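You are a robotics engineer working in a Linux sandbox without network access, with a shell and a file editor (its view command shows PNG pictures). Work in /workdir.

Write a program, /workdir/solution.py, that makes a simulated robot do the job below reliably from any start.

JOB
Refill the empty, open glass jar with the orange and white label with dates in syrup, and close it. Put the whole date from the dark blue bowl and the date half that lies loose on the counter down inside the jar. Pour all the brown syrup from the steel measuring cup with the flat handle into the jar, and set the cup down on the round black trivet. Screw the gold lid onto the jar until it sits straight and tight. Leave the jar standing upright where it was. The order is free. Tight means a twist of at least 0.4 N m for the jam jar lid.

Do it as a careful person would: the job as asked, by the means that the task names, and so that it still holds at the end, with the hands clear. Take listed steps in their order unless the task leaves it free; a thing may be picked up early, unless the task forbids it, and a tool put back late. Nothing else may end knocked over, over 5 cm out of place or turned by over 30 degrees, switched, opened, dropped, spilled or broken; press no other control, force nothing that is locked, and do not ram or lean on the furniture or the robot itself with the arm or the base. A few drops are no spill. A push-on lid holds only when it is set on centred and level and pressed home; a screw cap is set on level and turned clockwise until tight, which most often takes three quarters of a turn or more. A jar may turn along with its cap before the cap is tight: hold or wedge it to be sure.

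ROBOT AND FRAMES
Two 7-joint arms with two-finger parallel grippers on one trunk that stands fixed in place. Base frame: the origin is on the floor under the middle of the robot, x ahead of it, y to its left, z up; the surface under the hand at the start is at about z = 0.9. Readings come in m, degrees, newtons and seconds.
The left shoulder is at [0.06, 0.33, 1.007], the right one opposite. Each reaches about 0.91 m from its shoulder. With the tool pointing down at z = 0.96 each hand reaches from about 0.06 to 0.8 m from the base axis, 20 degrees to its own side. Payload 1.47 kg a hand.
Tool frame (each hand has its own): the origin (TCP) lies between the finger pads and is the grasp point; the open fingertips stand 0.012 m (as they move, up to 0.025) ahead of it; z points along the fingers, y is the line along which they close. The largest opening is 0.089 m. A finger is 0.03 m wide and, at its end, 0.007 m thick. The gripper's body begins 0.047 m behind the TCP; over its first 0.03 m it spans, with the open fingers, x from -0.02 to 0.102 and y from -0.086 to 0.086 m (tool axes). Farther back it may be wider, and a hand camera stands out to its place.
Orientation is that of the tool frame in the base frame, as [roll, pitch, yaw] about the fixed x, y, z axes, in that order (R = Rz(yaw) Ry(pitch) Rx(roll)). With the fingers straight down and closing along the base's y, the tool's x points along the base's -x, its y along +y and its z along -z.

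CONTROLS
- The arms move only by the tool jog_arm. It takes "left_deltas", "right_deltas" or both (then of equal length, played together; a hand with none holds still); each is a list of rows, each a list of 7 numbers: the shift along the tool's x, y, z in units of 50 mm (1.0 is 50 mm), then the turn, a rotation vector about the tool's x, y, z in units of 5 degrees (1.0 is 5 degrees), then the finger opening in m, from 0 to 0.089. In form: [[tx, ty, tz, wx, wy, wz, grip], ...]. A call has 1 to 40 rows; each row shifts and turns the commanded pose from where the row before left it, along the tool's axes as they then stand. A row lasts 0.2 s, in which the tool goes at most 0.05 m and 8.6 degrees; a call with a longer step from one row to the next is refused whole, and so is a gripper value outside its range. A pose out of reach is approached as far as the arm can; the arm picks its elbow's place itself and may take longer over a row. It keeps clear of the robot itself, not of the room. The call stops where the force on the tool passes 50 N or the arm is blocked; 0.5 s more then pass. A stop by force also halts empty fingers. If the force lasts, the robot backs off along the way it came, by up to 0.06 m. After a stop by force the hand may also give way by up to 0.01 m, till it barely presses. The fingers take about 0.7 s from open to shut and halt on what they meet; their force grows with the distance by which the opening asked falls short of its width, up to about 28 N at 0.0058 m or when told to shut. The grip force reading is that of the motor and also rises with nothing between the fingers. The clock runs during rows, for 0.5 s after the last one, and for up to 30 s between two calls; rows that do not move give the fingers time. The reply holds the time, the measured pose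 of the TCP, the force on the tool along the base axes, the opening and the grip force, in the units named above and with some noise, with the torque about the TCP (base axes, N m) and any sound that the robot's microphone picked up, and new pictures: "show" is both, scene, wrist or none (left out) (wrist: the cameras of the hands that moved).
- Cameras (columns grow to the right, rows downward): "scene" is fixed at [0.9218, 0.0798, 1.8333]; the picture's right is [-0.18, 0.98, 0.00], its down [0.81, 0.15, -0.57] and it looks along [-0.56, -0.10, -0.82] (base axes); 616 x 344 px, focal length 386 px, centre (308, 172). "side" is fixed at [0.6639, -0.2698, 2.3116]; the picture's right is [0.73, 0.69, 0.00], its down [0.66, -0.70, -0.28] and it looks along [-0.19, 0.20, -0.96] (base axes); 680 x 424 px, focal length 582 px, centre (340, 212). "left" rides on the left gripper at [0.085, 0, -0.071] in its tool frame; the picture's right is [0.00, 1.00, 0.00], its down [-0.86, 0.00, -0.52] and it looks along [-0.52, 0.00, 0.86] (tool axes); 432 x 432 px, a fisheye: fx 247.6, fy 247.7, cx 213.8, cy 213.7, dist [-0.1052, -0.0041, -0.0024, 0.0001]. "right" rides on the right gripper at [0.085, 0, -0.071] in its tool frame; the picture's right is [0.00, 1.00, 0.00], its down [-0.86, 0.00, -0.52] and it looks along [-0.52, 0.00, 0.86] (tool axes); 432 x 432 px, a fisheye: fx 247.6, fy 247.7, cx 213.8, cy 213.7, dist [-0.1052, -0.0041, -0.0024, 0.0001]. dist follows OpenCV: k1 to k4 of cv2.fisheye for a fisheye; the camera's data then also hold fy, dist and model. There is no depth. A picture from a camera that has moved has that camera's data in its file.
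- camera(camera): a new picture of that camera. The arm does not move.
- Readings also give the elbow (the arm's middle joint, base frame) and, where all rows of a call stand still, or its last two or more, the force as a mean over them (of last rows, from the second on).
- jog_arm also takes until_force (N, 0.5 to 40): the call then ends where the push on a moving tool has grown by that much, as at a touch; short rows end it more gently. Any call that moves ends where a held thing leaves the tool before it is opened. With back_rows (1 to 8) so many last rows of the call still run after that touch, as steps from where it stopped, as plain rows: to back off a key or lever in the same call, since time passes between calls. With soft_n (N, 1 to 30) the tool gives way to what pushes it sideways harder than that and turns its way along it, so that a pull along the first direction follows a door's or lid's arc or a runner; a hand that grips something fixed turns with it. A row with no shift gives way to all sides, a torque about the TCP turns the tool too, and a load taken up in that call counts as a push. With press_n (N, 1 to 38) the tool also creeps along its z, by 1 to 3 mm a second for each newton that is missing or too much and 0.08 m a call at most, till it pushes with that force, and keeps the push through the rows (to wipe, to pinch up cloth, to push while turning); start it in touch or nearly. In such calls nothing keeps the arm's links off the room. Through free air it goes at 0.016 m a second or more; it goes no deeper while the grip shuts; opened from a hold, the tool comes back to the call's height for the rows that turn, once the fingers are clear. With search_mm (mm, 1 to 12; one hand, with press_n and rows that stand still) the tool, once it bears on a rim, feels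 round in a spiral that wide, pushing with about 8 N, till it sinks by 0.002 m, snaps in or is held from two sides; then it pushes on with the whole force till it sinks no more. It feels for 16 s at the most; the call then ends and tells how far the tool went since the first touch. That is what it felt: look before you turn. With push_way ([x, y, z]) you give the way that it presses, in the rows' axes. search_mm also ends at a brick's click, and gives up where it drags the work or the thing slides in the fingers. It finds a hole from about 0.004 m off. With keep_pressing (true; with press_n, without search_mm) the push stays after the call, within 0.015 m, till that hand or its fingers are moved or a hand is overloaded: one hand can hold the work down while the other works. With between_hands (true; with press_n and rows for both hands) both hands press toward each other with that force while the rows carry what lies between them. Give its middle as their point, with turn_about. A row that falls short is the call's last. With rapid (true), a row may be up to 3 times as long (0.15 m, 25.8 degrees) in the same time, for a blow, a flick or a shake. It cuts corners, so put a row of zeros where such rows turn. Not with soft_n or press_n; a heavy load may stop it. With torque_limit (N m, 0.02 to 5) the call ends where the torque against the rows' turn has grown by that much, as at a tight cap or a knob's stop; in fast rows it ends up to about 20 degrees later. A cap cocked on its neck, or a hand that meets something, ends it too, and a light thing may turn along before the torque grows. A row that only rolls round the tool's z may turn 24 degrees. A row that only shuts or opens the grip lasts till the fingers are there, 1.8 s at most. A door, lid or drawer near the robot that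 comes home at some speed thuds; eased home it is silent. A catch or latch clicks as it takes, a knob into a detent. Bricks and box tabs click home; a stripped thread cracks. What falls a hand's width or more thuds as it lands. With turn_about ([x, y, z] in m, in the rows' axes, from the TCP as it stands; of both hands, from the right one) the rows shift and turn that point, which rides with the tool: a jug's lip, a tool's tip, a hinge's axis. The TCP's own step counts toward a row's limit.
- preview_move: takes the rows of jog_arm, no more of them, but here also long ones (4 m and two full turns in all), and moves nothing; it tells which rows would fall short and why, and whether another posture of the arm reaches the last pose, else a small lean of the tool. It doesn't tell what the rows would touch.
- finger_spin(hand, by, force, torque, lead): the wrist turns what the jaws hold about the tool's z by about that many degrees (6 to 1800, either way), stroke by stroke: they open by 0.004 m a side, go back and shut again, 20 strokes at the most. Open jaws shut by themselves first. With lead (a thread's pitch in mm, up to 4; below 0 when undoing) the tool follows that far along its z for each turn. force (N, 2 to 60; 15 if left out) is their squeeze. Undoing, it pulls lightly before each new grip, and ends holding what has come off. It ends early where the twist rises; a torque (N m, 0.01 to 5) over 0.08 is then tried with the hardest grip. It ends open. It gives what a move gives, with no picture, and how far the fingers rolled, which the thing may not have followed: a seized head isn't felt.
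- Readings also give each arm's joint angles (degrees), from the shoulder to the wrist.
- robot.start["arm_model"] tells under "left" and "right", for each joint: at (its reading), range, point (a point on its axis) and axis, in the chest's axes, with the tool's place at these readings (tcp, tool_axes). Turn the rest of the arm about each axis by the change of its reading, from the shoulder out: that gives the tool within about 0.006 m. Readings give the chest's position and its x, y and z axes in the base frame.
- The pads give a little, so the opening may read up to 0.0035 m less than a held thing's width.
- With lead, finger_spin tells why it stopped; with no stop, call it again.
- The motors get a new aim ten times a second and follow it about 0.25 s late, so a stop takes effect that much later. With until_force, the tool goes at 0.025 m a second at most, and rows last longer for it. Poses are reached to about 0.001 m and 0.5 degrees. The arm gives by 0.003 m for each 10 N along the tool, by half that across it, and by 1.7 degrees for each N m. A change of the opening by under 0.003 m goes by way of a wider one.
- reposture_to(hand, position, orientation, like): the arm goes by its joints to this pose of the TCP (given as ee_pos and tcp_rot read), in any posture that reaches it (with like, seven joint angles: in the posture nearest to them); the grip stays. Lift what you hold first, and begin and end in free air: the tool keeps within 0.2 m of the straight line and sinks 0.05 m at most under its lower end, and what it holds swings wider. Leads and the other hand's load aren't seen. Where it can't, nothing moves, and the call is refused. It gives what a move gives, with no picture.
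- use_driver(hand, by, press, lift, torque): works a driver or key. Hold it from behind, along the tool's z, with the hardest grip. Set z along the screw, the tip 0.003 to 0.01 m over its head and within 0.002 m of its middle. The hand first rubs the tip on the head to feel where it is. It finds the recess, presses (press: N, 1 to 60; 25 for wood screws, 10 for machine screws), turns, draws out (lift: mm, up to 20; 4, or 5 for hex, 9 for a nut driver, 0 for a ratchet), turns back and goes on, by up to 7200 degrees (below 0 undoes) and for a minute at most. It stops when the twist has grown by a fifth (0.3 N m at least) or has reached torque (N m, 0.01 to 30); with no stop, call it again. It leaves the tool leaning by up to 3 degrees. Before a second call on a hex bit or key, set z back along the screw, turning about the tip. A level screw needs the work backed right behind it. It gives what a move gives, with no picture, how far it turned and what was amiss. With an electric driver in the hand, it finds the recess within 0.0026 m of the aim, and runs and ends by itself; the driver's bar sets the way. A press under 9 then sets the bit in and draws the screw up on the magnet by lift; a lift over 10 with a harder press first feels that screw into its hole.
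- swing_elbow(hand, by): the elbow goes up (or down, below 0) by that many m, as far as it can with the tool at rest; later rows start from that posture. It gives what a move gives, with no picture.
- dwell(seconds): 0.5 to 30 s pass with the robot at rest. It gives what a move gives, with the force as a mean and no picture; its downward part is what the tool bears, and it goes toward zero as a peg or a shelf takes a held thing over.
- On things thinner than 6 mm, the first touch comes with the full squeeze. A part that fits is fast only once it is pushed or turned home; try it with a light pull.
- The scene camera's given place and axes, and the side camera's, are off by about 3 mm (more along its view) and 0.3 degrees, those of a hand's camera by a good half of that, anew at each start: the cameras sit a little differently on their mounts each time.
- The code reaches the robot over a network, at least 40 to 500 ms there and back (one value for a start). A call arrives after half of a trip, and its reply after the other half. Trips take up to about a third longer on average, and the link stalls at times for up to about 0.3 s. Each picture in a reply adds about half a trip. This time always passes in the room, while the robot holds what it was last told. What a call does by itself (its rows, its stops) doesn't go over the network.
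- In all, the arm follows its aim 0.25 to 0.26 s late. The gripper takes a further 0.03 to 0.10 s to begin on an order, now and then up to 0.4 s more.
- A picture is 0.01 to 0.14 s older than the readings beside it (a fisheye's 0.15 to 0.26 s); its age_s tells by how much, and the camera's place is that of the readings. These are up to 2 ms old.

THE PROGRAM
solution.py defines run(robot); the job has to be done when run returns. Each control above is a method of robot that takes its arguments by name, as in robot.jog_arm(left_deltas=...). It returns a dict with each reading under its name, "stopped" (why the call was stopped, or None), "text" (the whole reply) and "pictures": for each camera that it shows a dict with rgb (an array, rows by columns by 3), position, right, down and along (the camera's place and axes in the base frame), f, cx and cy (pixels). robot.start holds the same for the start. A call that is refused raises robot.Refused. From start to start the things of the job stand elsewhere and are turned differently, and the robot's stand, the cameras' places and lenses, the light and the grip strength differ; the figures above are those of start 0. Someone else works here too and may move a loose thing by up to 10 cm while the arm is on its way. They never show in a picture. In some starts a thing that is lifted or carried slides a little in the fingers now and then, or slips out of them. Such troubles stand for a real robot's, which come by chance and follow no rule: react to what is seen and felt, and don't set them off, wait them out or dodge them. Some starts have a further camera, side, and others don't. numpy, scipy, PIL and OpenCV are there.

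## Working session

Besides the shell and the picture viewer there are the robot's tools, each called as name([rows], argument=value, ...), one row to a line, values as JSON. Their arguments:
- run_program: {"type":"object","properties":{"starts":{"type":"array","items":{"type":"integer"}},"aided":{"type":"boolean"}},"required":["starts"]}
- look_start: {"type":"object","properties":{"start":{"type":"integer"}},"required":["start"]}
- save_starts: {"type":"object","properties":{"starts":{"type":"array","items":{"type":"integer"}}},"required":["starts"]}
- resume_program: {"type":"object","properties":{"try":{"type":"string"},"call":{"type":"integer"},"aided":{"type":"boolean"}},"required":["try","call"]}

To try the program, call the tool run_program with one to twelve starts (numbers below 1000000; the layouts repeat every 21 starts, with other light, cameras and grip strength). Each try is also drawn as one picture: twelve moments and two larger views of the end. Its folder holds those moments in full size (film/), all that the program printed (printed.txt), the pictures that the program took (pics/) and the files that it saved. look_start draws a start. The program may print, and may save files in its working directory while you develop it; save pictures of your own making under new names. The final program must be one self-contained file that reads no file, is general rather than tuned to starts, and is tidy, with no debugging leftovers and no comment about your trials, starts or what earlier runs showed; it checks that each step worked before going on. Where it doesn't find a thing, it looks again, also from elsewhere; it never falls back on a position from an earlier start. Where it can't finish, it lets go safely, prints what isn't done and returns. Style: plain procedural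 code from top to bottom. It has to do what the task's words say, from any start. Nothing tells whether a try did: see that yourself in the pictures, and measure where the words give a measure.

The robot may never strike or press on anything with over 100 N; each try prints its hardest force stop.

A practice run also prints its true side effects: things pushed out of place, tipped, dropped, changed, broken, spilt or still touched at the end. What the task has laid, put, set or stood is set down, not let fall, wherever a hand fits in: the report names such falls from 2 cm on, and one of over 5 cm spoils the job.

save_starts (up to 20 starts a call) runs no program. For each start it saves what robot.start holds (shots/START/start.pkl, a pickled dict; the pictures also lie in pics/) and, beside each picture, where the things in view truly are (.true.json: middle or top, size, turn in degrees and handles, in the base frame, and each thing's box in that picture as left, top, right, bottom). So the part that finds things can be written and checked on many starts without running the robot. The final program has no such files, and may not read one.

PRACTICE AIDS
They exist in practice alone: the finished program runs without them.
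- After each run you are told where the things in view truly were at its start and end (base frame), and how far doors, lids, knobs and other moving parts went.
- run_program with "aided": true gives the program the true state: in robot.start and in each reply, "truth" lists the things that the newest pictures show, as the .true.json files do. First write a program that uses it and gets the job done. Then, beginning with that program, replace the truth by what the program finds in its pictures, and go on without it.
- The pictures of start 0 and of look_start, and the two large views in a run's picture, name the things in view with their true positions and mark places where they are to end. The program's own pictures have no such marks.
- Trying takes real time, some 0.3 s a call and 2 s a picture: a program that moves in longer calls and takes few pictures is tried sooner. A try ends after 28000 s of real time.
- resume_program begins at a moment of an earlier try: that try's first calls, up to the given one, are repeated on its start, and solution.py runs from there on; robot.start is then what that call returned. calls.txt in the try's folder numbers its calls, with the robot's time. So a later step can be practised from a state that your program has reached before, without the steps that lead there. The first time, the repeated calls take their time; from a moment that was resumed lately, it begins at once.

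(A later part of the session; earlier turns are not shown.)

```bash
cd /workdir; ls dev runs; cat dev/build.sh; wc -l dev/*.py
```

```text
dev:
aid.py
base.py
build.sh
cam.py
common.py
data.py
e1.py
e10.py
e2.py
e3.py
e4.py
e5.py
e6.py
e7.py
e8.py
e9.py
kin.py
lg.sh
mont.py
old
p1_motion.py
p2_vision.py
p2b_looking.py
p3_job.py
stub.py
t_col.py
t_crop.py
t_crop2.py
t_crop3.py
t_height.py
t_held.py
t_held2.py
t_held3.py
t_inhand.py
t_injar.py
t_lean.py
t_near.py
t_ortho.py
t_plan.py
t_plan2.py
t_plan3.py
t_ring.py
t_ring2.py
t_show.py
t_surv.py
t_vis.py
t_vis2.py
t_why.py
wrap.py

runs:
002_start0
003_start0
004_start0
005_start0
006_start0
007_start0
008_start0
009_start0
010_start0
011_start0
012_start1
012_start2
012_start3
012_start4
012_start5
012_start6
012_start7
012_start8
013_start1
013_start4
013_start6
013_start7
014_start1030
014_start2047
014_start23
014_start3011
014_start4045
014_start5012
015_start2101
015_start2124
015_start2146
015_start2168
015_start2214
015_start2237
015_start2262
015_start2284
015_start2328
015_start2350
016_start1
017_start1
018_start1
019_start1
019_start10
019_start4
019_start9
020_start10
021_start10
022_start10
023_start11
023_start13
023_start14
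023_start15
#!/bin/bash
# build.sh stub|spy|final [mode]
cd /workdir/dev
case $1 in
 stub) cat p1_motion.py p2b_looking.py p3_job.py aid.py stub.py wrap.py | sed "s/MODE_HERE/$2/" > ../solution.py;;
 spy) cat p1_motion.py p2_vision.py p2b_looking.py p3_job.py aid.py wrap.py | sed "s/MODE_HERE/$2/" > ../solution.py;;
 final) cat p1_motion.py p2_vision.py p2b_looking.py p3_job.py > ../solution.py;;
esac
python3 -m py_compile ../solution.py; wc -l ../solution.py
    42 dev/aid.py
    65 dev/base.py
    23 dev/cam.py
     9 dev/common.py
    16 dev/data.py
    33 dev/e1.py
     3 dev/e10.py
    40 dev/e2.py
    41 dev/e3.py
    17 dev/e4.py
    12 dev/e5.py
    18 dev/e6.py
    21 dev/e7.py
    11 dev/e8.py
    10 dev/e9.py
    18 dev/kin.py
    12 dev/mont.py
   354 dev/p1_motion.py
   220 dev/p2_vision.py
    95 dev/p2b_looking.py
   533 dev/p3_job.py
     7 dev/stub.py
    23 dev/t_col.py
    17 dev/t_crop.py
     8 dev/t_crop2.py
     7 dev/t_crop3.py
     8 dev/t_height.py
    12 dev/t_held.py
    25 dev/t_held2.py
    14 dev/t_held3.py
     7 dev/t_inhand.py
    16 dev/t_injar.py
    18 dev/t_lean.py
    22 dev/t_near.py
    11 dev/t_ortho.py
    29 dev/t_plan.py
    17 dev/t_plan2.py
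    23 dev/t_plan3.py
    10 dev/t_ring.py
    10 dev/t_ring2.py
     9 dev/t_show.py
    14 dev/t_surv.py
    33 dev/t_vis.py
    39 dev/t_vis2.py
     9 dev/t_why.py
    28 dev/wrap.py
  2009 total
```

```bash
cd /workdir/dev; cat p1_motion.py
```

```text
"""Refill the jar with dates in syrup and screw its lid on."""
from itertools import product

import cv2
import numpy as np
from scipy import ndimage
from scipy.optimize import minimize
from scipy.spatial import KDTree
from scipy.spatial.transform import Rotation

# Lengths are in metres and angles in degrees; heights are in the base frame.
COUNTER = 0.9
TRAVEL = COUNTER + 0.175
RADIUS = {"jar": 0.036, "lid": 0.0305, "cup": 0.039, "trivet": 0.09, "bowl": 0.069,
          "date": 0.021, "date half": 0.017}
TOP = {"jar": COUNTER + 0.103, "lid": COUNTER + 0.014, "cup": COUNTER + 0.052,
       "trivet": COUNTER + 0.018, "bowl": COUNTER + 0.038,
       "date": COUNTER + 0.019, "date half": COUNTER + 0.011}
WIDEST_BELOW_TOP = {"date": 0.009, "date half": 0.002}
LID_SEATED = TOP["jar"] + 0.007
BOWL_FLOOR = COUNTER + 0.006
HANDLE_END = 0.126
DATES = ("date", "date half")
CARRIED = ("cup", "lid") + DATES
# Seen from above: the outline's half length and half width, a colour, and the radii between which it shows.
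OUTLINE = {"trivet": (0.089, 0.089, "grey", 0.08, 0.088), "bowl": (0.069, 0.069, "blue", 0.038, 0.062),
           "cup": (0.039, 0.039, "grey", 0.031, 0.037), "lid": (0.03, 0.03, "gold", 0.0, 0.027),
           "jar": (0.0255, 0.0255, "brown", 0.0, 0.036), "jar's foot": (0.035, 0.035, "brown", 0.0, 0.036),
           "date": (0.021, 0.012, "dark red", 0.0, 0.01), "date half": (0.017, 0.012, "brown", 0.0, 0.011)}
LEAST_LIKENESS = {"trivet": 0.3, "bowl": 0.35, "cup": 0.2, "lid": 0.3, "jar": 0.18, "date": 0.3, "date half": 0.25}

WIDE_OPEN = 0.089
OPENING = {"date": 0.038, "date half": 0.038, "lid": 0.076, "cup": WIDE_OPEN}
HOVER = 0.035
LID_BELOW_TCP = 0.008
HOLD_LEAN = 76
FULL_TILT = 112
STROKE = 72
TIGHT = 0.4
CAMERA_IN_HAND = np.array([0.085, 0.0, -0.071])
RIM_IN_HAND = np.array([0.0, 0.0, -0.002])
UP = np.array([0.0, 0.0, 1.0])
SIDE = {"left": 1.0, "right": -1.0}
OTHER = {"left": "right", "right": "left"}

# Balls (x, y, z, radius in the tool frame) that cover the hand behind its fingers.
HAND_BALLS = np.array([
    [0, 0.03, -0.068, 0.026], [0, -0.03, -0.068, 0.026], [0, 0.02, -0.11, 0.035],
    [0, -0.02, -0.11, 0.035], [0, 0, -0.16, 0.05], [0, 0, -0.21, 0.042], [0, 0, -0.26, 0.044],
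    [0.094, 0, -0.084, 0.021], [0.06, 0, -0.106, 0.012],
    [-0.043, 0, -0.088, 0.017], [-0.043, 0, -0.108, 0.017]])

state = {}


# ---------------------------------------------------------------- geometry

def heading(azimuth):
    """Level unit vector."""
    return np.array([np.cos(np.radians(azimuth)), np.sin(np.radians(azimuth)), 0.0])


def azimuth_of(vector):
    return float(np.degrees(np.arctan2(vector[1], vector[0])))


def at_height(point, z):
    return np.array([point[0], point[1], z])


def apart(a, b):
    """Distance between two places as seen from above."""
    return float(np.hypot(a[0] - b[0], a[1] - b[1]))


def turned(axis, angle):
    return Rotation.from_rotvec(np.radians(angle) * np.asarray(axis, float)).as_matrix()


def tool_axes(azimuth, lean=0.0):
    """Fingers down, the camera's side toward azimuth, the fingers swung toward that side by lean."""
    side = heading(azimuth)
    return np.column_stack([side, np.cross(-UP, side), -UP]) @ turned([0, 1, 0], lean)


def camera_side(axes):
    return azimuth_of(np.cross(UP, axes[:, 1]))


def tip_ahead(gap):
    """How far the fingertips stand ahead of the TCP."""
    return float(np.interp(gap, [0.025, 0.045, 0.061, 0.075, 0.089], [0.025, 0.0237, 0.0212, 0.0177, 0.0125]))


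# ---------------------------------------------------------------- arm model and planning

def shoulder(hand):
    start = state["robot"].start
    return np.array(start["chest position"]) + start["arm_model"][hand]["point"][0]


def outward(hand, point):
    return azimuth_of(at_height(point, 0) - shoulder(hand))


def nearer_hand(point):
    return min(SIDE, key=lambda hand: apart(point, shoulder(hand)))


def arm_chain(hand, joints):
    """TCP, tool axes, joint points and joint axes for each row of joint angles."""
    start = state["robot"].start
    model = start["arm_model"][hand]
    turn = np.tile(np.transpose(start["chest axes"]), (len(joints), 1, 1))
    shift = np.tile(start["chest position"], (len(joints), 1))
    points, axes = [], []
    for i in range(7):
        point = np.array(model["point"][i])
        axis = np.array(model["axis"][i]) / np.linalg.norm(model["axis"][i])
        points.append(turn @ point + shift)
        axes.append(turn @ axis)
        turn = turn @ Rotation.from_rotvec(np.radians(joints[:, i, None] - model["at"][i]) * axis).as_matrix()
        shift = points[-1] - turn @ point
    return (turn @ model["tcp"] + shift, turn @ np.transpose(model["tool_axes"]),
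            np.stack(points, 1), np.stack(axes, 1))


def follow(hand, joints, place, axes, rounds=4, free=np.ones(7)):
    """Take each row of joint angles to its pose by the least joint motion; also gives the miss."""
    joints = np.array(joints, float)
    for _ in range(rounds):
        tcp, tool, points, spins = arm_chain(hand, joints)
        error = np.hstack([place - tcp, 0.3 * Rotation.from_matrix(axes @ tool.transpose(0, 2, 1)).as_rotvec()])
        effect = np.concatenate([np.cross(spins, tcp[:, None] - points), 0.3 * spins], 2) * free[:, None]
        weights = np.linalg.solve(effect.transpose(0, 2, 1) @ effect + 1e-4 * np.eye(6), error[..., None])
        change = np.degrees(effect @ weights)[..., 0]
        joints += change / np.maximum(1, np.abs(change).max(1, keepdims=True) / 25)
    return joints, np.linalg.norm(error, axis=1)


def ease(hand, joints):
    """Degrees left before a joint's end, a stretched elbow or a straight or folded wrist."""
    low, high = np.array(state["robot"].start["arm_model"][hand]["range"]).T
    low[3], high[3], low[5], high[5] = 22.0, 172.0, 5.0, 160.0
    return np.minimum(joints - low, high - joints).min(1)


def postures(hand, poses):
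    """Elbow-up postures for each pose, and how easy each is (below zero: out of reach)."""
    seeds = np.array([[-swivel, -5, swivel, 95, wrist, 90, 0]
                      for swivel in (0, -35, 35) for wrist in (0, -110, 110)], float)
    joints = np.tile(seeds, (len(poses), 1))
    places = np.repeat([place for place, _ in poses], len(seeds), 0)
    axes = np.repeat([axes for _, axes in poses], len(seeds), 0)
    joints[:, 0] -= SIDE[hand] * np.array([outward(hand, wrist) for wrist in places - 0.25 * axes[:, :, 2]])
    _, tool, _, spins = arm_chain(hand, joints)
    roll = Rotation.from_matrix(axes @ tool.transpose(0, 2, 1)).as_quat()
    joints[:, 6] = 2 * np.degrees(np.arctan2((roll[:, :3] * spins[:, 6]).sum(1), roll[:, 3]))
    joints, miss = follow(hand, joints, places, axes, 24, np.array([1, 1, 0, 1, 1, 1, 1.0]))
    joints = (joints + 180) % 360 - 180
    value = np.minimum(ease(hand, joints), 35) * (1 - np.abs(joints[:, 2]) / 350)
    raised = arm_chain(hand, joints)[2][:, 3, 2] > shoulder(hand)[2] + 0.08
    value[(miss > 0.001) | ~raised] = -100
    return joints.reshape(len(poses), -1, 7), value.reshape(len(poses), -1)


def best_postures(hand, poses):
    joints, value = postures(hand, poses)
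    return joints[np.arange(len(poses)), value.argmax(1)], value.max(1)


def arm_balls(hand, joints, gap):
    """Centres (one set for each row of joint angles) and radii of balls that cover the arm."""
    fingers = [[x, side * (gap / 2 + y), z + tip_ahead(gap), radius] for side in (-1, 1)
               for x, y, z, radius in ((0.008, 0.004, -0.008, 0.008), (-0.008, 0.004, -0.008, 0.008),
                                       (0, 0.004, -0.035, 0.015), (0, 0.025, -0.075, 0.02))]
    balls = np.vstack([fingers, HAND_BALLS])
    tcp, tool, points, _ = arm_chain(hand, joints)
    on_hand = tcp[:, None] + balls[:, :3] @ tool.transpose(0, 2, 1)
    forearm = np.linspace(points[:, 5], points[:, 3], 6, axis=1)
    return np.concatenate([on_hand, forearm], 1), np.r_[balls[:, 3], 0.05, np.full(5, 0.075)]


def posts(without=()):
    """The known things and the robot's own columns as upright cylinders: x, y, radius, top."""
    found = [[*shoulder(hand)[:2], 0.075, shoulder(hand)[2] + 0.1] for hand in SIDE] + [[0, 0, 0.05, 2.0]]
    for name, thing in state["things"].items():
        if name in without:
            continue
        found.append([*thing["at"][:2], RADIUS[name], thing["at"][2]])
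        if name == "cup":
            found += [[*(thing["at"] + along * heading(thing["turn"]))[:2], 0.015, thing["at"][2]]
                      for along in np.linspace(0.05, HANDLE_END - 0.01, 4)]
    return np.array(found)


def clearance(centres, radii, without=()):
    """Least distance from each set of balls to the clutter and the things, leaving out the named ones."""
    post = posts(without)
    beside = np.linalg.norm(centres[:, :, None, :2] - post[:, :2], axis=3) - post[:, 2]
    above = centres[:, :, None, 2] - post[:, 3]
    distance = np.where((beside > 0) & (above > 0), np.hypot(beside, above), np.maximum(beside, above))
    clutter = state["clutter"].query(centres, distance_upper_bound=0.15)[0] - 0.007
    return (np.minimum(distance.min(2), clutter) - radii).min(1)


def choose_pose(hand, poses, gap, without=(), costs=0.0):
    """Of the poses, the one that is easiest to reach and clearest of other things, with its value."""
    joints, value = best_postures(hand, poses)
    _, value_above = best_postures(hand, [(place + HOVER * UP, axes) for place, axes in poses])
    value = np.minimum(value, value_above)
    room = clearance(*arm_balls(hand, joints, gap), without)
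    total = np.where((value > 4) & (room > 0), value + 1200 * np.minimum(room, 0.03) - costs, -np.inf)
    return poses[total.argmax()], total.max()


def leaning_out(hand, place, axes, angle):
    """The tool swung away from its shoulder, which lengthens the reach."""
    return turned(np.cross(heading(outward(hand, place)), UP), angle) @ axes


def lifted(hand, place, axes, z=TRAVEL):
    """The pose at height z above another, leaning out as far as the arm needs to reach it."""
    poses = [(at_height(place, z), leaning_out(hand, place, axes, lean)) for lean in range(0, 31, 3)]
    joints, value = best_postures(hand, poses)
    return poses[np.argmax((value > 0) & (joints[:, 3] > 35))]


# ---------------------------------------------------------------- moving

def reading(hand, name):
    return np.array(state["reply"][f"{hand}_{name}"], float)


def pose(hand):
    return reading(hand, "ee_pos"), Rotation.from_euler("xyz", reading(hand, "tcp_rot"), degrees=True).as_matrix()


def jog(hand, rows, **options):
    """Play rows; tells whether all of them were carried out."""
    for first in range(0, len(rows), 40):
        reply = state["robot"].jog_arm(**{f"{hand}_deltas": rows[first:first + 40]}, **options)
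        state["reply"] = reply
        cut_short = bool(reply["stopped"]) or "out of reach" in reply["text"]
        if cut_short or "press_n" in options:
            state["aim"][hand] = pose(hand)
        if cut_short:
            return False
    return True


def still_rows(hand, count):
    return [[0.0] * 6 + [state["grip"][hand]]] * count


def glide(hand, poses, step=0.03, turn=7.0, rest=1, **options):
    """Take the tool through the poses along straight lines; tells whether it got to the last."""
    place, axes = state["aim"][hand]
    rows = []
    for goal, goal_axes in poses:
        spin = Rotation.from_matrix(axes.T @ goal_axes).as_rotvec()
        count = int(np.ceil(max(np.linalg.norm(goal - place) / step, np.degrees(np.linalg.norm(spin)) / turn, 1)))
        for _ in range(count):
            shift = axes.T @ (goal - place) / count
            rows.append([*(shift / 0.05).tolist(), *(np.degrees(spin) / count / 5).tolist(), state["grip"][hand]])
            axes = axes @ Rotation.from_rotvec(spin / count).as_matrix()
        place = goal
    state["aim"][hand] = (place, axes)
    return jog(hand, rows + still_rows(hand, rest), **options)


def move(hand, place, axes=None, **options):
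    """A straight move that has to arrive."""
    axes = state["aim"][hand][1] if axes is None else axes
    if not glide(hand, [(place, axes)], **options):
        raise RuntimeError(f"the {hand} hand did not get where it should")


def move_exactly(hand, place, axes, **options):
    """A straight move, and small ones after it for what the arm is still off by."""
    move(hand, place, axes, rest=2, **options)
    for allowed in (0.0008, 0.0012):
        miss = place - pose(hand)[0]
        if np.linalg.norm(miss) > allowed:
            state["aim"][hand] = (place - 0.8 * miss, axes)
            move(hand, place, axes, rest=2)


def feel_down(hand, z, force=3.0, step=0.004):
    """Lower the tool to height z at most; tells whether it touched something."""
    place, axes = state["aim"][hand]
    return not glide(hand, [(at_height(place, z), axes)], step=step, until_force=force)


def set_grip(hand, gap):
    state["grip"][hand] = float(np.clip(gap, 0, WIDE_OPEN))
    jog(hand, still_rows(hand, 3))


def rise(hand, z=TRAVEL):
    """Straight up to height z, slowly at first."""
    place, axes = state["aim"][hand]
    if place[2] < z - 0.005:
        first = [(at_height(place, min(z, place[2] + height)), axes) for height in (0.004, 0.014, HOVER)]
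        if not glide(hand, first + [lifted(hand, place, axes, z)], step=0.025, turn=4, rest=0):
            raise RuntimeError(f"the {hand} hand was stopped on its way up")


def swing(hand, joints):
    """Go to a posture by the joints; tells whether the arm found a way."""
    tcp, tool, _, _ = arm_chain(hand, joints[None])
    try:
        state["reply"] = state["robot"].reposture_to(
            hand=hand, position=tcp[0].tolist(), like=joints.tolist(),
            orientation=Rotation.from_matrix(tool[0]).as_euler("xyz", degrees=True).tolist())
    except state["robot"].Refused:
        return False
    state["aim"][hand] = (tcp[0], tool[0])
    if state["reply"]["stopped"]:
        state["aim"][hand] = pose(hand)
        raise RuntimeError(f"the {hand} arm was stopped: {state['reply']['stopped']}")
    return True


def room_on_way(hand, stops):
    """How much room the arm has on its way through some postures, counting no more than it needs."""
    joints = np.concatenate([np.linspace(start, end, 9) for start, end in zip(stops, stops[1:])])
    sag = TRAVEL - arm_chain(hand, joints)[0][:, 2].min()
    return min(clearance(*arm_balls(hand, joints, state["grip"][hand])).min(), 0.035 - sag, 0.02)


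def travel(hand, place, axes, joints=None):
    """Go over the things to a pose in free air, and arrive with the elbow up."""
    if joints is None:
        joints, value = (found[0] for found in best_postures(hand, [(place, axes)]))
        if value < 0:
            raise RuntimeError(f"the {hand} hand cannot reach that far")
    rise(hand)
    now = reading(hand, "joint angles")
    tcps, tools, _, _ = arm_chain(hand, np.linspace(now, joints, 3))
    halfway = (tcps[0] + tcps[2]) / 2 + np.outer([0.05, 0.1], UP)
    between, miss = follow(hand, [(now + joints) / 2] * 2, halfway, tools[1], 10)
    ways = [[now, joints]] + [[now, stop, joints] for stop in between[miss < 0.002]]
    for way in sorted(ways, key=lambda stops: -room_on_way(hand, stops)):
        if all(swing(hand, stop) for stop in way[1:]):
            return
    raise RuntimeError(f"the {hand} arm finds no way")


def park(hand):
    """Take the hand out of the other one's way."""
    place = shoulder(hand) + [0.27, 0.17 * SIDE[hand], 0.23]
    if np.linalg.norm(place - pose(hand)[0]) > 0.01:
        travel(hand, place, tool_axes(90 * SIDE[hand], -10))
```

```bash
cd /workdir/dev; cat p2_vision.py p2b_looking.py
```

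```text
# ---------------------------------------------------------------- finding things in pictures

def tones(rgb):
    """Brightness, redness and blueness of each pixel, on a log scale."""
    red, green, blue = np.log(rgb.astype(np.float32) + 10).transpose(2, 0, 1)
    return np.dstack([green - np.percentile(green, 70), red - green, blue - green])


def sample(picture, points):
    """The tones that a hand camera sees at points in the room; NaN where it does not see them."""
    x, y, z = ((points - picture["position"]) @ picture[axis] for axis in ("right", "down", "along"))
    off_axis = np.hypot(x, y) + 1e-9
    angle = np.arctan2(off_axis, z)
    scale = angle * np.polyval([*picture["dist"][::-1], 1], angle ** 2) / off_axis
    pixel = [picture["cy"] + picture["fy"] * y * scale, picture["cx"] + picture["f"] * x * scale]
    seen = np.stack([ndimage.map_coordinates(picture["tones"][..., i], pixel, order=1, cval=np.nan)
                     for i in range(3)], -1)
    return np.where(angle[..., None] < np.radians(58), seen, np.nan)


def ramp(value, zero, one):
    return np.nan_to_num(np.clip((value - zero) / (one - zero), 0, 1))


def looks(colour, seen):
    """How much the tones look like the named colour, from 0 to 1."""
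    bright, red, blue = np.moveaxis(seen, -1, 0)
    if colour == "gold":
        return ramp(-blue - red, 0.15, 0.35) * ramp(np.abs(red - 0.16), 0.3, 0.17)
    if colour == "grey":
        return ramp(np.abs(red) + np.abs(blue), 0.55, 0.3) * ramp(bright, 0.35, 0.05)
    if colour == "blue":
        return ramp(blue, 0.05, 0.25)
    if colour == "dark red":
        return ramp(red + blue, 0.1, 0.25) * ramp(np.abs(red - 0.58), 0.33, 0.18)
    return ramp(np.abs(red - 0.42), 0.32, 0.2) * ramp(-blue - red, 0.4, 0.25)


def level_grid(centre, ahead, aside, step):
    x, y = np.meshgrid(np.arange(-ahead, ahead, step), np.arange(-aside, aside, step), indexing="ij")
    return centre + np.dstack([x, y, 0 * x])


def within(grid, place, radius):
    return np.linalg.norm((grid - place)[..., :2], axis=-1) < radius


def edges(picture, grid, seen):
    """Edge strength from 0 to 1 on a level grid, with twice the edge's direction as its phase."""
    pixels = np.linalg.norm(grid - picture["position"], axis=2) / picture["f"] / (grid[1, 0, 0] - grid[0, 0, 0])
    along_x, along_y = np.gradient(cv2.GaussianBlur(seen, (3, 3), 0.7) * [1, 1.5, 1], axis=(0, 1))
    slope = (along_x + 1j * along_y) * pixels[..., None]
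    return np.nan_to_num((slope ** 2).sum(2)) / (np.nansum(np.abs(slope) ** 2, 2) + 0.045 ** 2)


def spread(image, kernel):
    return cv2.filter2D(image.astype(np.float32), -1, kernel.astype(np.float32), borderType=cv2.BORDER_CONSTANT)


def likeness(picture, grid, name):
    """How much each place on a level grid looks like the middle of the thing, and its turn there."""
    long, short, colour, inner, outer = OUTLINE[name]
    step = grid[1, 0, 0] - grid[0, 0, 0]
    seen = sample(picture, grid)
    edge = edges(picture, grid, seen)
    reach = step * np.arange(-int(long / step) - 13, int(long / step) + 14)
    around = reach[:, None] + 1j * reach
    turns = np.arange(0, 180, 180 if long == short else 15)
    fits = []
    for turn in np.exp(1j * np.radians(turns)):
        u, v = (around / turn).real, (around / turn).imag
        outside = (np.hypot(u / long, v / short) - 1) * np.sqrt(long * short)
        band = np.exp(-0.5 * (outside / step) ** 2)
        kernel = band / band.sum() * np.exp(2j * np.angle((u / long ** 2 + 1j * v / short ** 2) * turn))
        halves = [spread(edge.real, 2 * half * kernel.real) + spread(edge.imag, 2 * half * kernel.imag)
                  for half in (np.abs(u) / long > np.abs(v) / short, np.abs(u) / long <= np.abs(v) / short)]
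        fits.append(np.sqrt(np.prod(np.maximum(halves, 0), 0)))
    patch = (np.abs(around) >= inner) & (np.abs(around) <= outer)
    coloured = ramp(spread(looks(colour, seen), patch / patch.sum()), 0.1, 0.5)
    if name in DATES + ("jar's foot",):
        ring = np.abs(np.abs(around) - long - 0.009) < 0.003
        ground = looks("brown", seen) * (1 - np.abs(edge))
        if "bowl" in state["things"]:
            ground[within(grid, state["things"]["bowl"]["at"], RADIUS["bowl"])] = 1
        coloured *= 0.5 + ramp(spread(ground, ring / ring.sum()), 0.3, 0.8)
    return np.max(fits, 0) * coloured + 0 * seen[..., 0], turns[np.argmax(fits, 0)]


def agreed_likeness(pictures, grid, name):
    """The likeness and the turn over all pictures, the steeper views counting more."""
    total, weight, direction = 0.0, 0.3, 0j
    for picture in pictures:
        score, turn = likeness(picture, grid, name)
        sight = grid - picture["position"]
        steep = np.isfinite(score) * (sight[..., 2] / np.linalg.norm(sight, axis=2)) ** 4
        share = steep * ndimage.maximum_filter(np.nan_to_num(score), 3)
        total, weight, direction = total + share, weight + steep, direction + share * np.exp(2j * np.radians(turn))
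    return total / weight, np.angle(direction, deg=True) / 2


def find_handle(pictures, rim):
    """The azimuth of a cup's handle, a grey strip with an edge on each side, and how clearly it shows."""
    azimuths = np.arange(0, 360, 2)
    way = np.exp(1j * np.radians(azimuths))[:, None, None]
    flat = way * (np.linspace(0.05, HANDLE_END - 0.01, 16)[:, None] + 1j * np.array([-0.014, -0.005, 0.005, 0.014]))
    points = rim + np.stack([flat.real, flat.imag, 0 * flat.real], -1)
    clarity = []
    for picture in pictures:
        seen = sample(picture, points)
        left, across, right = np.moveaxis(np.linalg.norm(np.diff(seen * [0.5, 1, 1], axis=2), axis=3), 2, 0)
        steel = ramp(np.abs(seen[:, :, 1:3, 1:]).mean(2).sum(2), 0.5, 0.3)
        clarity.append((ramp(np.minimum(left, right) - 0.3 * across, 0.05, 0.25) * steel).mean(1))
    clarity = ndimage.gaussian_filter1d(np.sort(clarity, 0)[-2:].mean(0), 1, mode="wrap")
    return float(azimuths[clarity.argmax()]), clarity.max()


def search_grid(name, centre, ahead, aside, step):
    """Where the outline of a thing would be: on the counter or, for what is carried, on the trivet or in the bowl."""
    grid = level_grid(at_height(centre, TOP[name] - WIDEST_BELOW_TOP.get(name, 0)), ahead, aside, step)
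    for carrier, floor in (("trivet", TOP["trivet"]), ("bowl", BOWL_FLOOR)):
        if name in CARRIED and carrier in state["things"]:
            grid[within(grid, state["things"][carrier]["at"], RADIUS[carrier]), 2] += floor - COUNTER
    return grid


def free_for(grid, name):
    """The places where no other known thing stands in the way of this one."""
    free = np.ones(grid.shape[:-1], bool)
    for other, thing in state["things"].items():
        pair = {name, other}
        stackable = pair == {"lid", "jar"} or (pair & {"trivet", "bowl"} and pair & set(CARRIED))
        if other != name and not stackable:
            free &= ~within(grid, thing["at"], OUTLINE[other][1] + OUTLINE[name][1])
    return free


def find_anywhere(pictures, name, top=None):
    """The likeliest place of a thing on the whole counter, or None."""
    grid = search_grid(name, [0.52, 0.0], 0.38, 0.62, 0.002)
    if top:
        grid[..., 2] = top
    score, turns = agreed_likeness(pictures, grid, name)
    if name == "jar":
        foot = grid - (TOP["jar"] - COUNTER - 0.003) * UP
        score = np.sqrt(score * agreed_likeness(pictures, foot, "jar's foot")[0])
    score *= free_for(grid, name)
    found = []
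    for _ in range(4):
        best = np.unravel_index(score.argmax(), score.shape)
        at = grid[best] + WIDEST_BELOW_TOP.get(name, 0) * UP
        turn, clarity = find_handle(pictures, at) if name == "cup" else (turns[best], 1.0)
        found.append({"at": at, "turn": turn, "likeness": score[best] * clarity})
        score[within(grid, at, 0.05)] = 0
    thing = max(found, key=lambda candidate: candidate["likeness"])
    return thing if thing["likeness"] > LEAST_LIKENESS[name] else None


def ring_sharpness(picture, centre, radius, angle_step):
    """How well the edges near a radius line up with level circles round a centre."""
    flat = np.outer(np.exp(1j * np.radians(np.arange(0, 360, angle_step))), radius + np.arange(-0.004, 0.005, 0.0004))
    slope = np.nan_to_num(np.diff(sample(picture, centre + np.dstack([flat.real, flat.imag, 0 * flat.real])), axis=1))
    slope /= np.sqrt(1 + (slope ** 2).sum(2, keepdims=True) / 0.08 ** 2)
    return (slope.mean(0) ** 2).sum()


def exact_centre(picture, rough, radius):
    """The middle of a round thing's top, to a fraction of a pixel."""
    start = max(level_grid(rough, 0.007, 0.007, 0.0008).reshape(-1, 3),
                key=lambda place: ring_sharpness(picture, place, radius, 8))
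    shift = minimize(lambda change: -ring_sharpness(picture, start + [*change, 0], radius, 3), np.zeros(2),
                     method="Nelder-Mead", options={"initial_simplex": 0.0007 * np.eye(3, 2), "xatol": 2e-5}).x
    return start + [*shift, 0]


def find_near(picture, name):
    """Where a thing is in one picture, within 6 cm of where it was thought to be, or None."""
    below = WIDEST_BELOW_TOP.get(name, 0) * UP
    centre = state["things"][name]["at"] - below
    grid = level_grid(centre, RADIUS[name] + 0.075, RADIUS[name] + 0.075, 0.001)
    score, turns = likeness(picture, grid, name)
    score = np.nan_to_num(score) * within(grid, centre, 0.06) * free_for(grid, name)
    best = np.unravel_index(score.argmax(), score.shape)
    if score[best] < 0.2:
        return None
    at = exact_centre(picture, grid[best], OUTLINE[name][0]) if name in ("jar", "lid", "cup") else grid[best] + below
    return {"at": at, "turn": find_handle([picture], at)[0] if name == "cup" else turns[best], "likeness": score[best]}


def find_clutter(pictures):
    """The counter's front edge, and points that fill all else on it: no camera sees bare wood through them."""
    grid = level_grid(np.array([0.55, 0.0, COUNTER]), 0.45, 0.75, 0.01)
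    points = grid + np.arange(0, 0.23, 0.02)[:, None, None, None] * UP
    free = np.zeros(points.shape[:-1], bool)
    for picture in pictures:
        seen = sample(picture, points)
        wood = np.median(seen[0][looks("brown", seen[0]) > 0.5], axis=0)
        free |= (np.abs(seen - wood) < [0.5, 0.16, 0.2]).all(-1)
    first_row = np.argmax(free[0].mean(1) > 0.75)
    free[0, :first_row + 3] = True
    for x, y, radius, _ in posts():
        free[0] |= within(grid, [x, y, 0], radius + 0.035)
    free[0] = ~ndimage.binary_opening(~free[0], np.ones((2, 2)))
    return grid[first_row, 0, 0], KDTree(points[np.cumsum(free, 0) == 0])


def jar_contents(picture):
    """A measure that grows with each date on the jar's floor, seen from straight above."""
    floor = at_height(state["things"]["jar"]["at"], COUNTER + 0.012)
    grid = level_grid(floor, 0.03, 0.03, 0.001)
    seen = sample(picture, grid)
    return (np.abs(edges(picture, grid, seen)) + looks("dark red", seen))[within(grid, floor, 0.026)].mean()


def syrup_share(picture, rim):
    """The share of the view into the cup that is brown."""
    grid = level_grid(rim, 0.031, 0.031, 0.001)
    _, red, blue = sample(picture, grid[within(grid, rim, 0.031)]).T
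    return np.mean(red - blue > 0.6)


# ---------------------------------------------------------------- looking

def take_picture(hand):
    picture = dict(state["robot"].camera(camera=hand)["pictures"][hand])
    place, axes = pose(hand)
    picture["position"] = place + axes @ state["mount"][hand]
    picture["tones"] = tones(picture["rgb"])
    state["picture"] = picture
    return picture


def overview(shift):
    """Pictures of the whole counter from six places high above it."""
    pictures = []
    for hand, side in SIDE.items():
        park(OTHER[hand])
        for ahead, aside, lean in ((0.44, 0.29, 24), (0.36 - 0.1 * side, 0.02, 17 - 7 * side), (0.27, 0.24, 10)):
            travel(hand, np.array([ahead, side * aside, COUNTER + 0.31]) + shift, tool_axes(0, lean))
            jog(hand, still_rows(hand, 1))
            pictures.append(take_picture(hand))
    return pictures


def survey():
    """Find all things afresh, looking again from other places while one is missing."""
    wanted = [name for name in LEAST_LIKENESS if name not in state["in jar"]]
    things = {}
    for shift in ([0, 0, 0], [0.05, 0.06, -0.05], [0.03, -0.06, -0.07]):
        pictures = overview(shift)
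        state["things"] = things
        for name in wanted:
            thing = things.get(name) or find_anywhere(pictures, name)
            if name == "lid" and not thing:
                thing = find_anywhere(pictures, name, LID_SEATED)
                if thing:
                    things["jar"] = {"at": at_height(thing["at"], TOP["jar"])}
            if thing:
                things[name] = thing
        state["front edge"], state["clutter"] = find_clutter(pictures)
        if len(things) == len(wanted):
            return
    missing = [name for name in ("trivet", "cup", "lid", "jar") if name not in things]
    if missing:
        raise RuntimeError(f"the {missing[0]} is nowhere to be seen")


def camera_over(hand, place, azimuth):
    """Bring the hand's camera straight above a place, turned about as asked."""
    poses, costs = [], []
    for turn in np.arange(-160, 181, 20):
        for lean in (0, 12, 24):
            axes = leaning_out(hand, place, tool_axes(azimuth + turn), lean)
            poses.append((at_height(place - axes @ CAMERA_IN_HAND, TRAVEL), axes))
            costs.append(0.25 * abs(turn) + 0.6 * lean)
    (tcp, axes), value = choose_pose(hand, poses, state["grip"][hand], costs=np.array(costs))
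    if not np.isfinite(value):
        raise RuntimeError(f"the {hand} camera cannot get there")
    travel(hand, tcp, axes)
    jog(hand, still_rows(hand, 2))


def look_down(hand, name, azimuth=None):
    """Measure a thing from straight above, following it if it has been moved a little."""
    for _ in range(4):
        at = state["things"][name]["at"]
        camera_over(hand, at, outward(hand, at) if azimuth is None else azimuth)
        seen = find_near(take_picture(hand), name)
        if seen is None:
            break
        state["things"][name] = seen
        if apart(seen["at"], at) < 0.012:
            return seen
    raise RuntimeError(f"the {name} is not where it was")


def confirm_unmoved(hand, name):
    """A last look, from where the hand is, before it goes to a thing."""
    seen = find_near(take_picture(hand), name)
    if seen is None or apart(seen["at"], state["things"][name]["at"]) > 0.012:
        raise RuntimeError(f"the {name} has moved")


def calibrate(hand):
    """Learn how the camera sits on its mount from two opposite views of the lid."""
    park(OTHER[hand])
    views = []
    for turn in (-80, 80):
        at = look_down(hand, "lid", outward(hand, state["things"]["lid"]["at"]) + turn)["at"]
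        views.append((at[:2], pose(hand)[1][:2, :2]))
    offset = np.linalg.lstsq(views[0][1] - views[1][1], views[1][0] - views[0][0], rcond=None)[0]
    if np.linalg.norm(offset) > 0.008:
        raise RuntimeError(f"the views of the {hand} camera do not agree")
    state["mount"][hand] = state["mount"][hand] + [*offset, 0]
```

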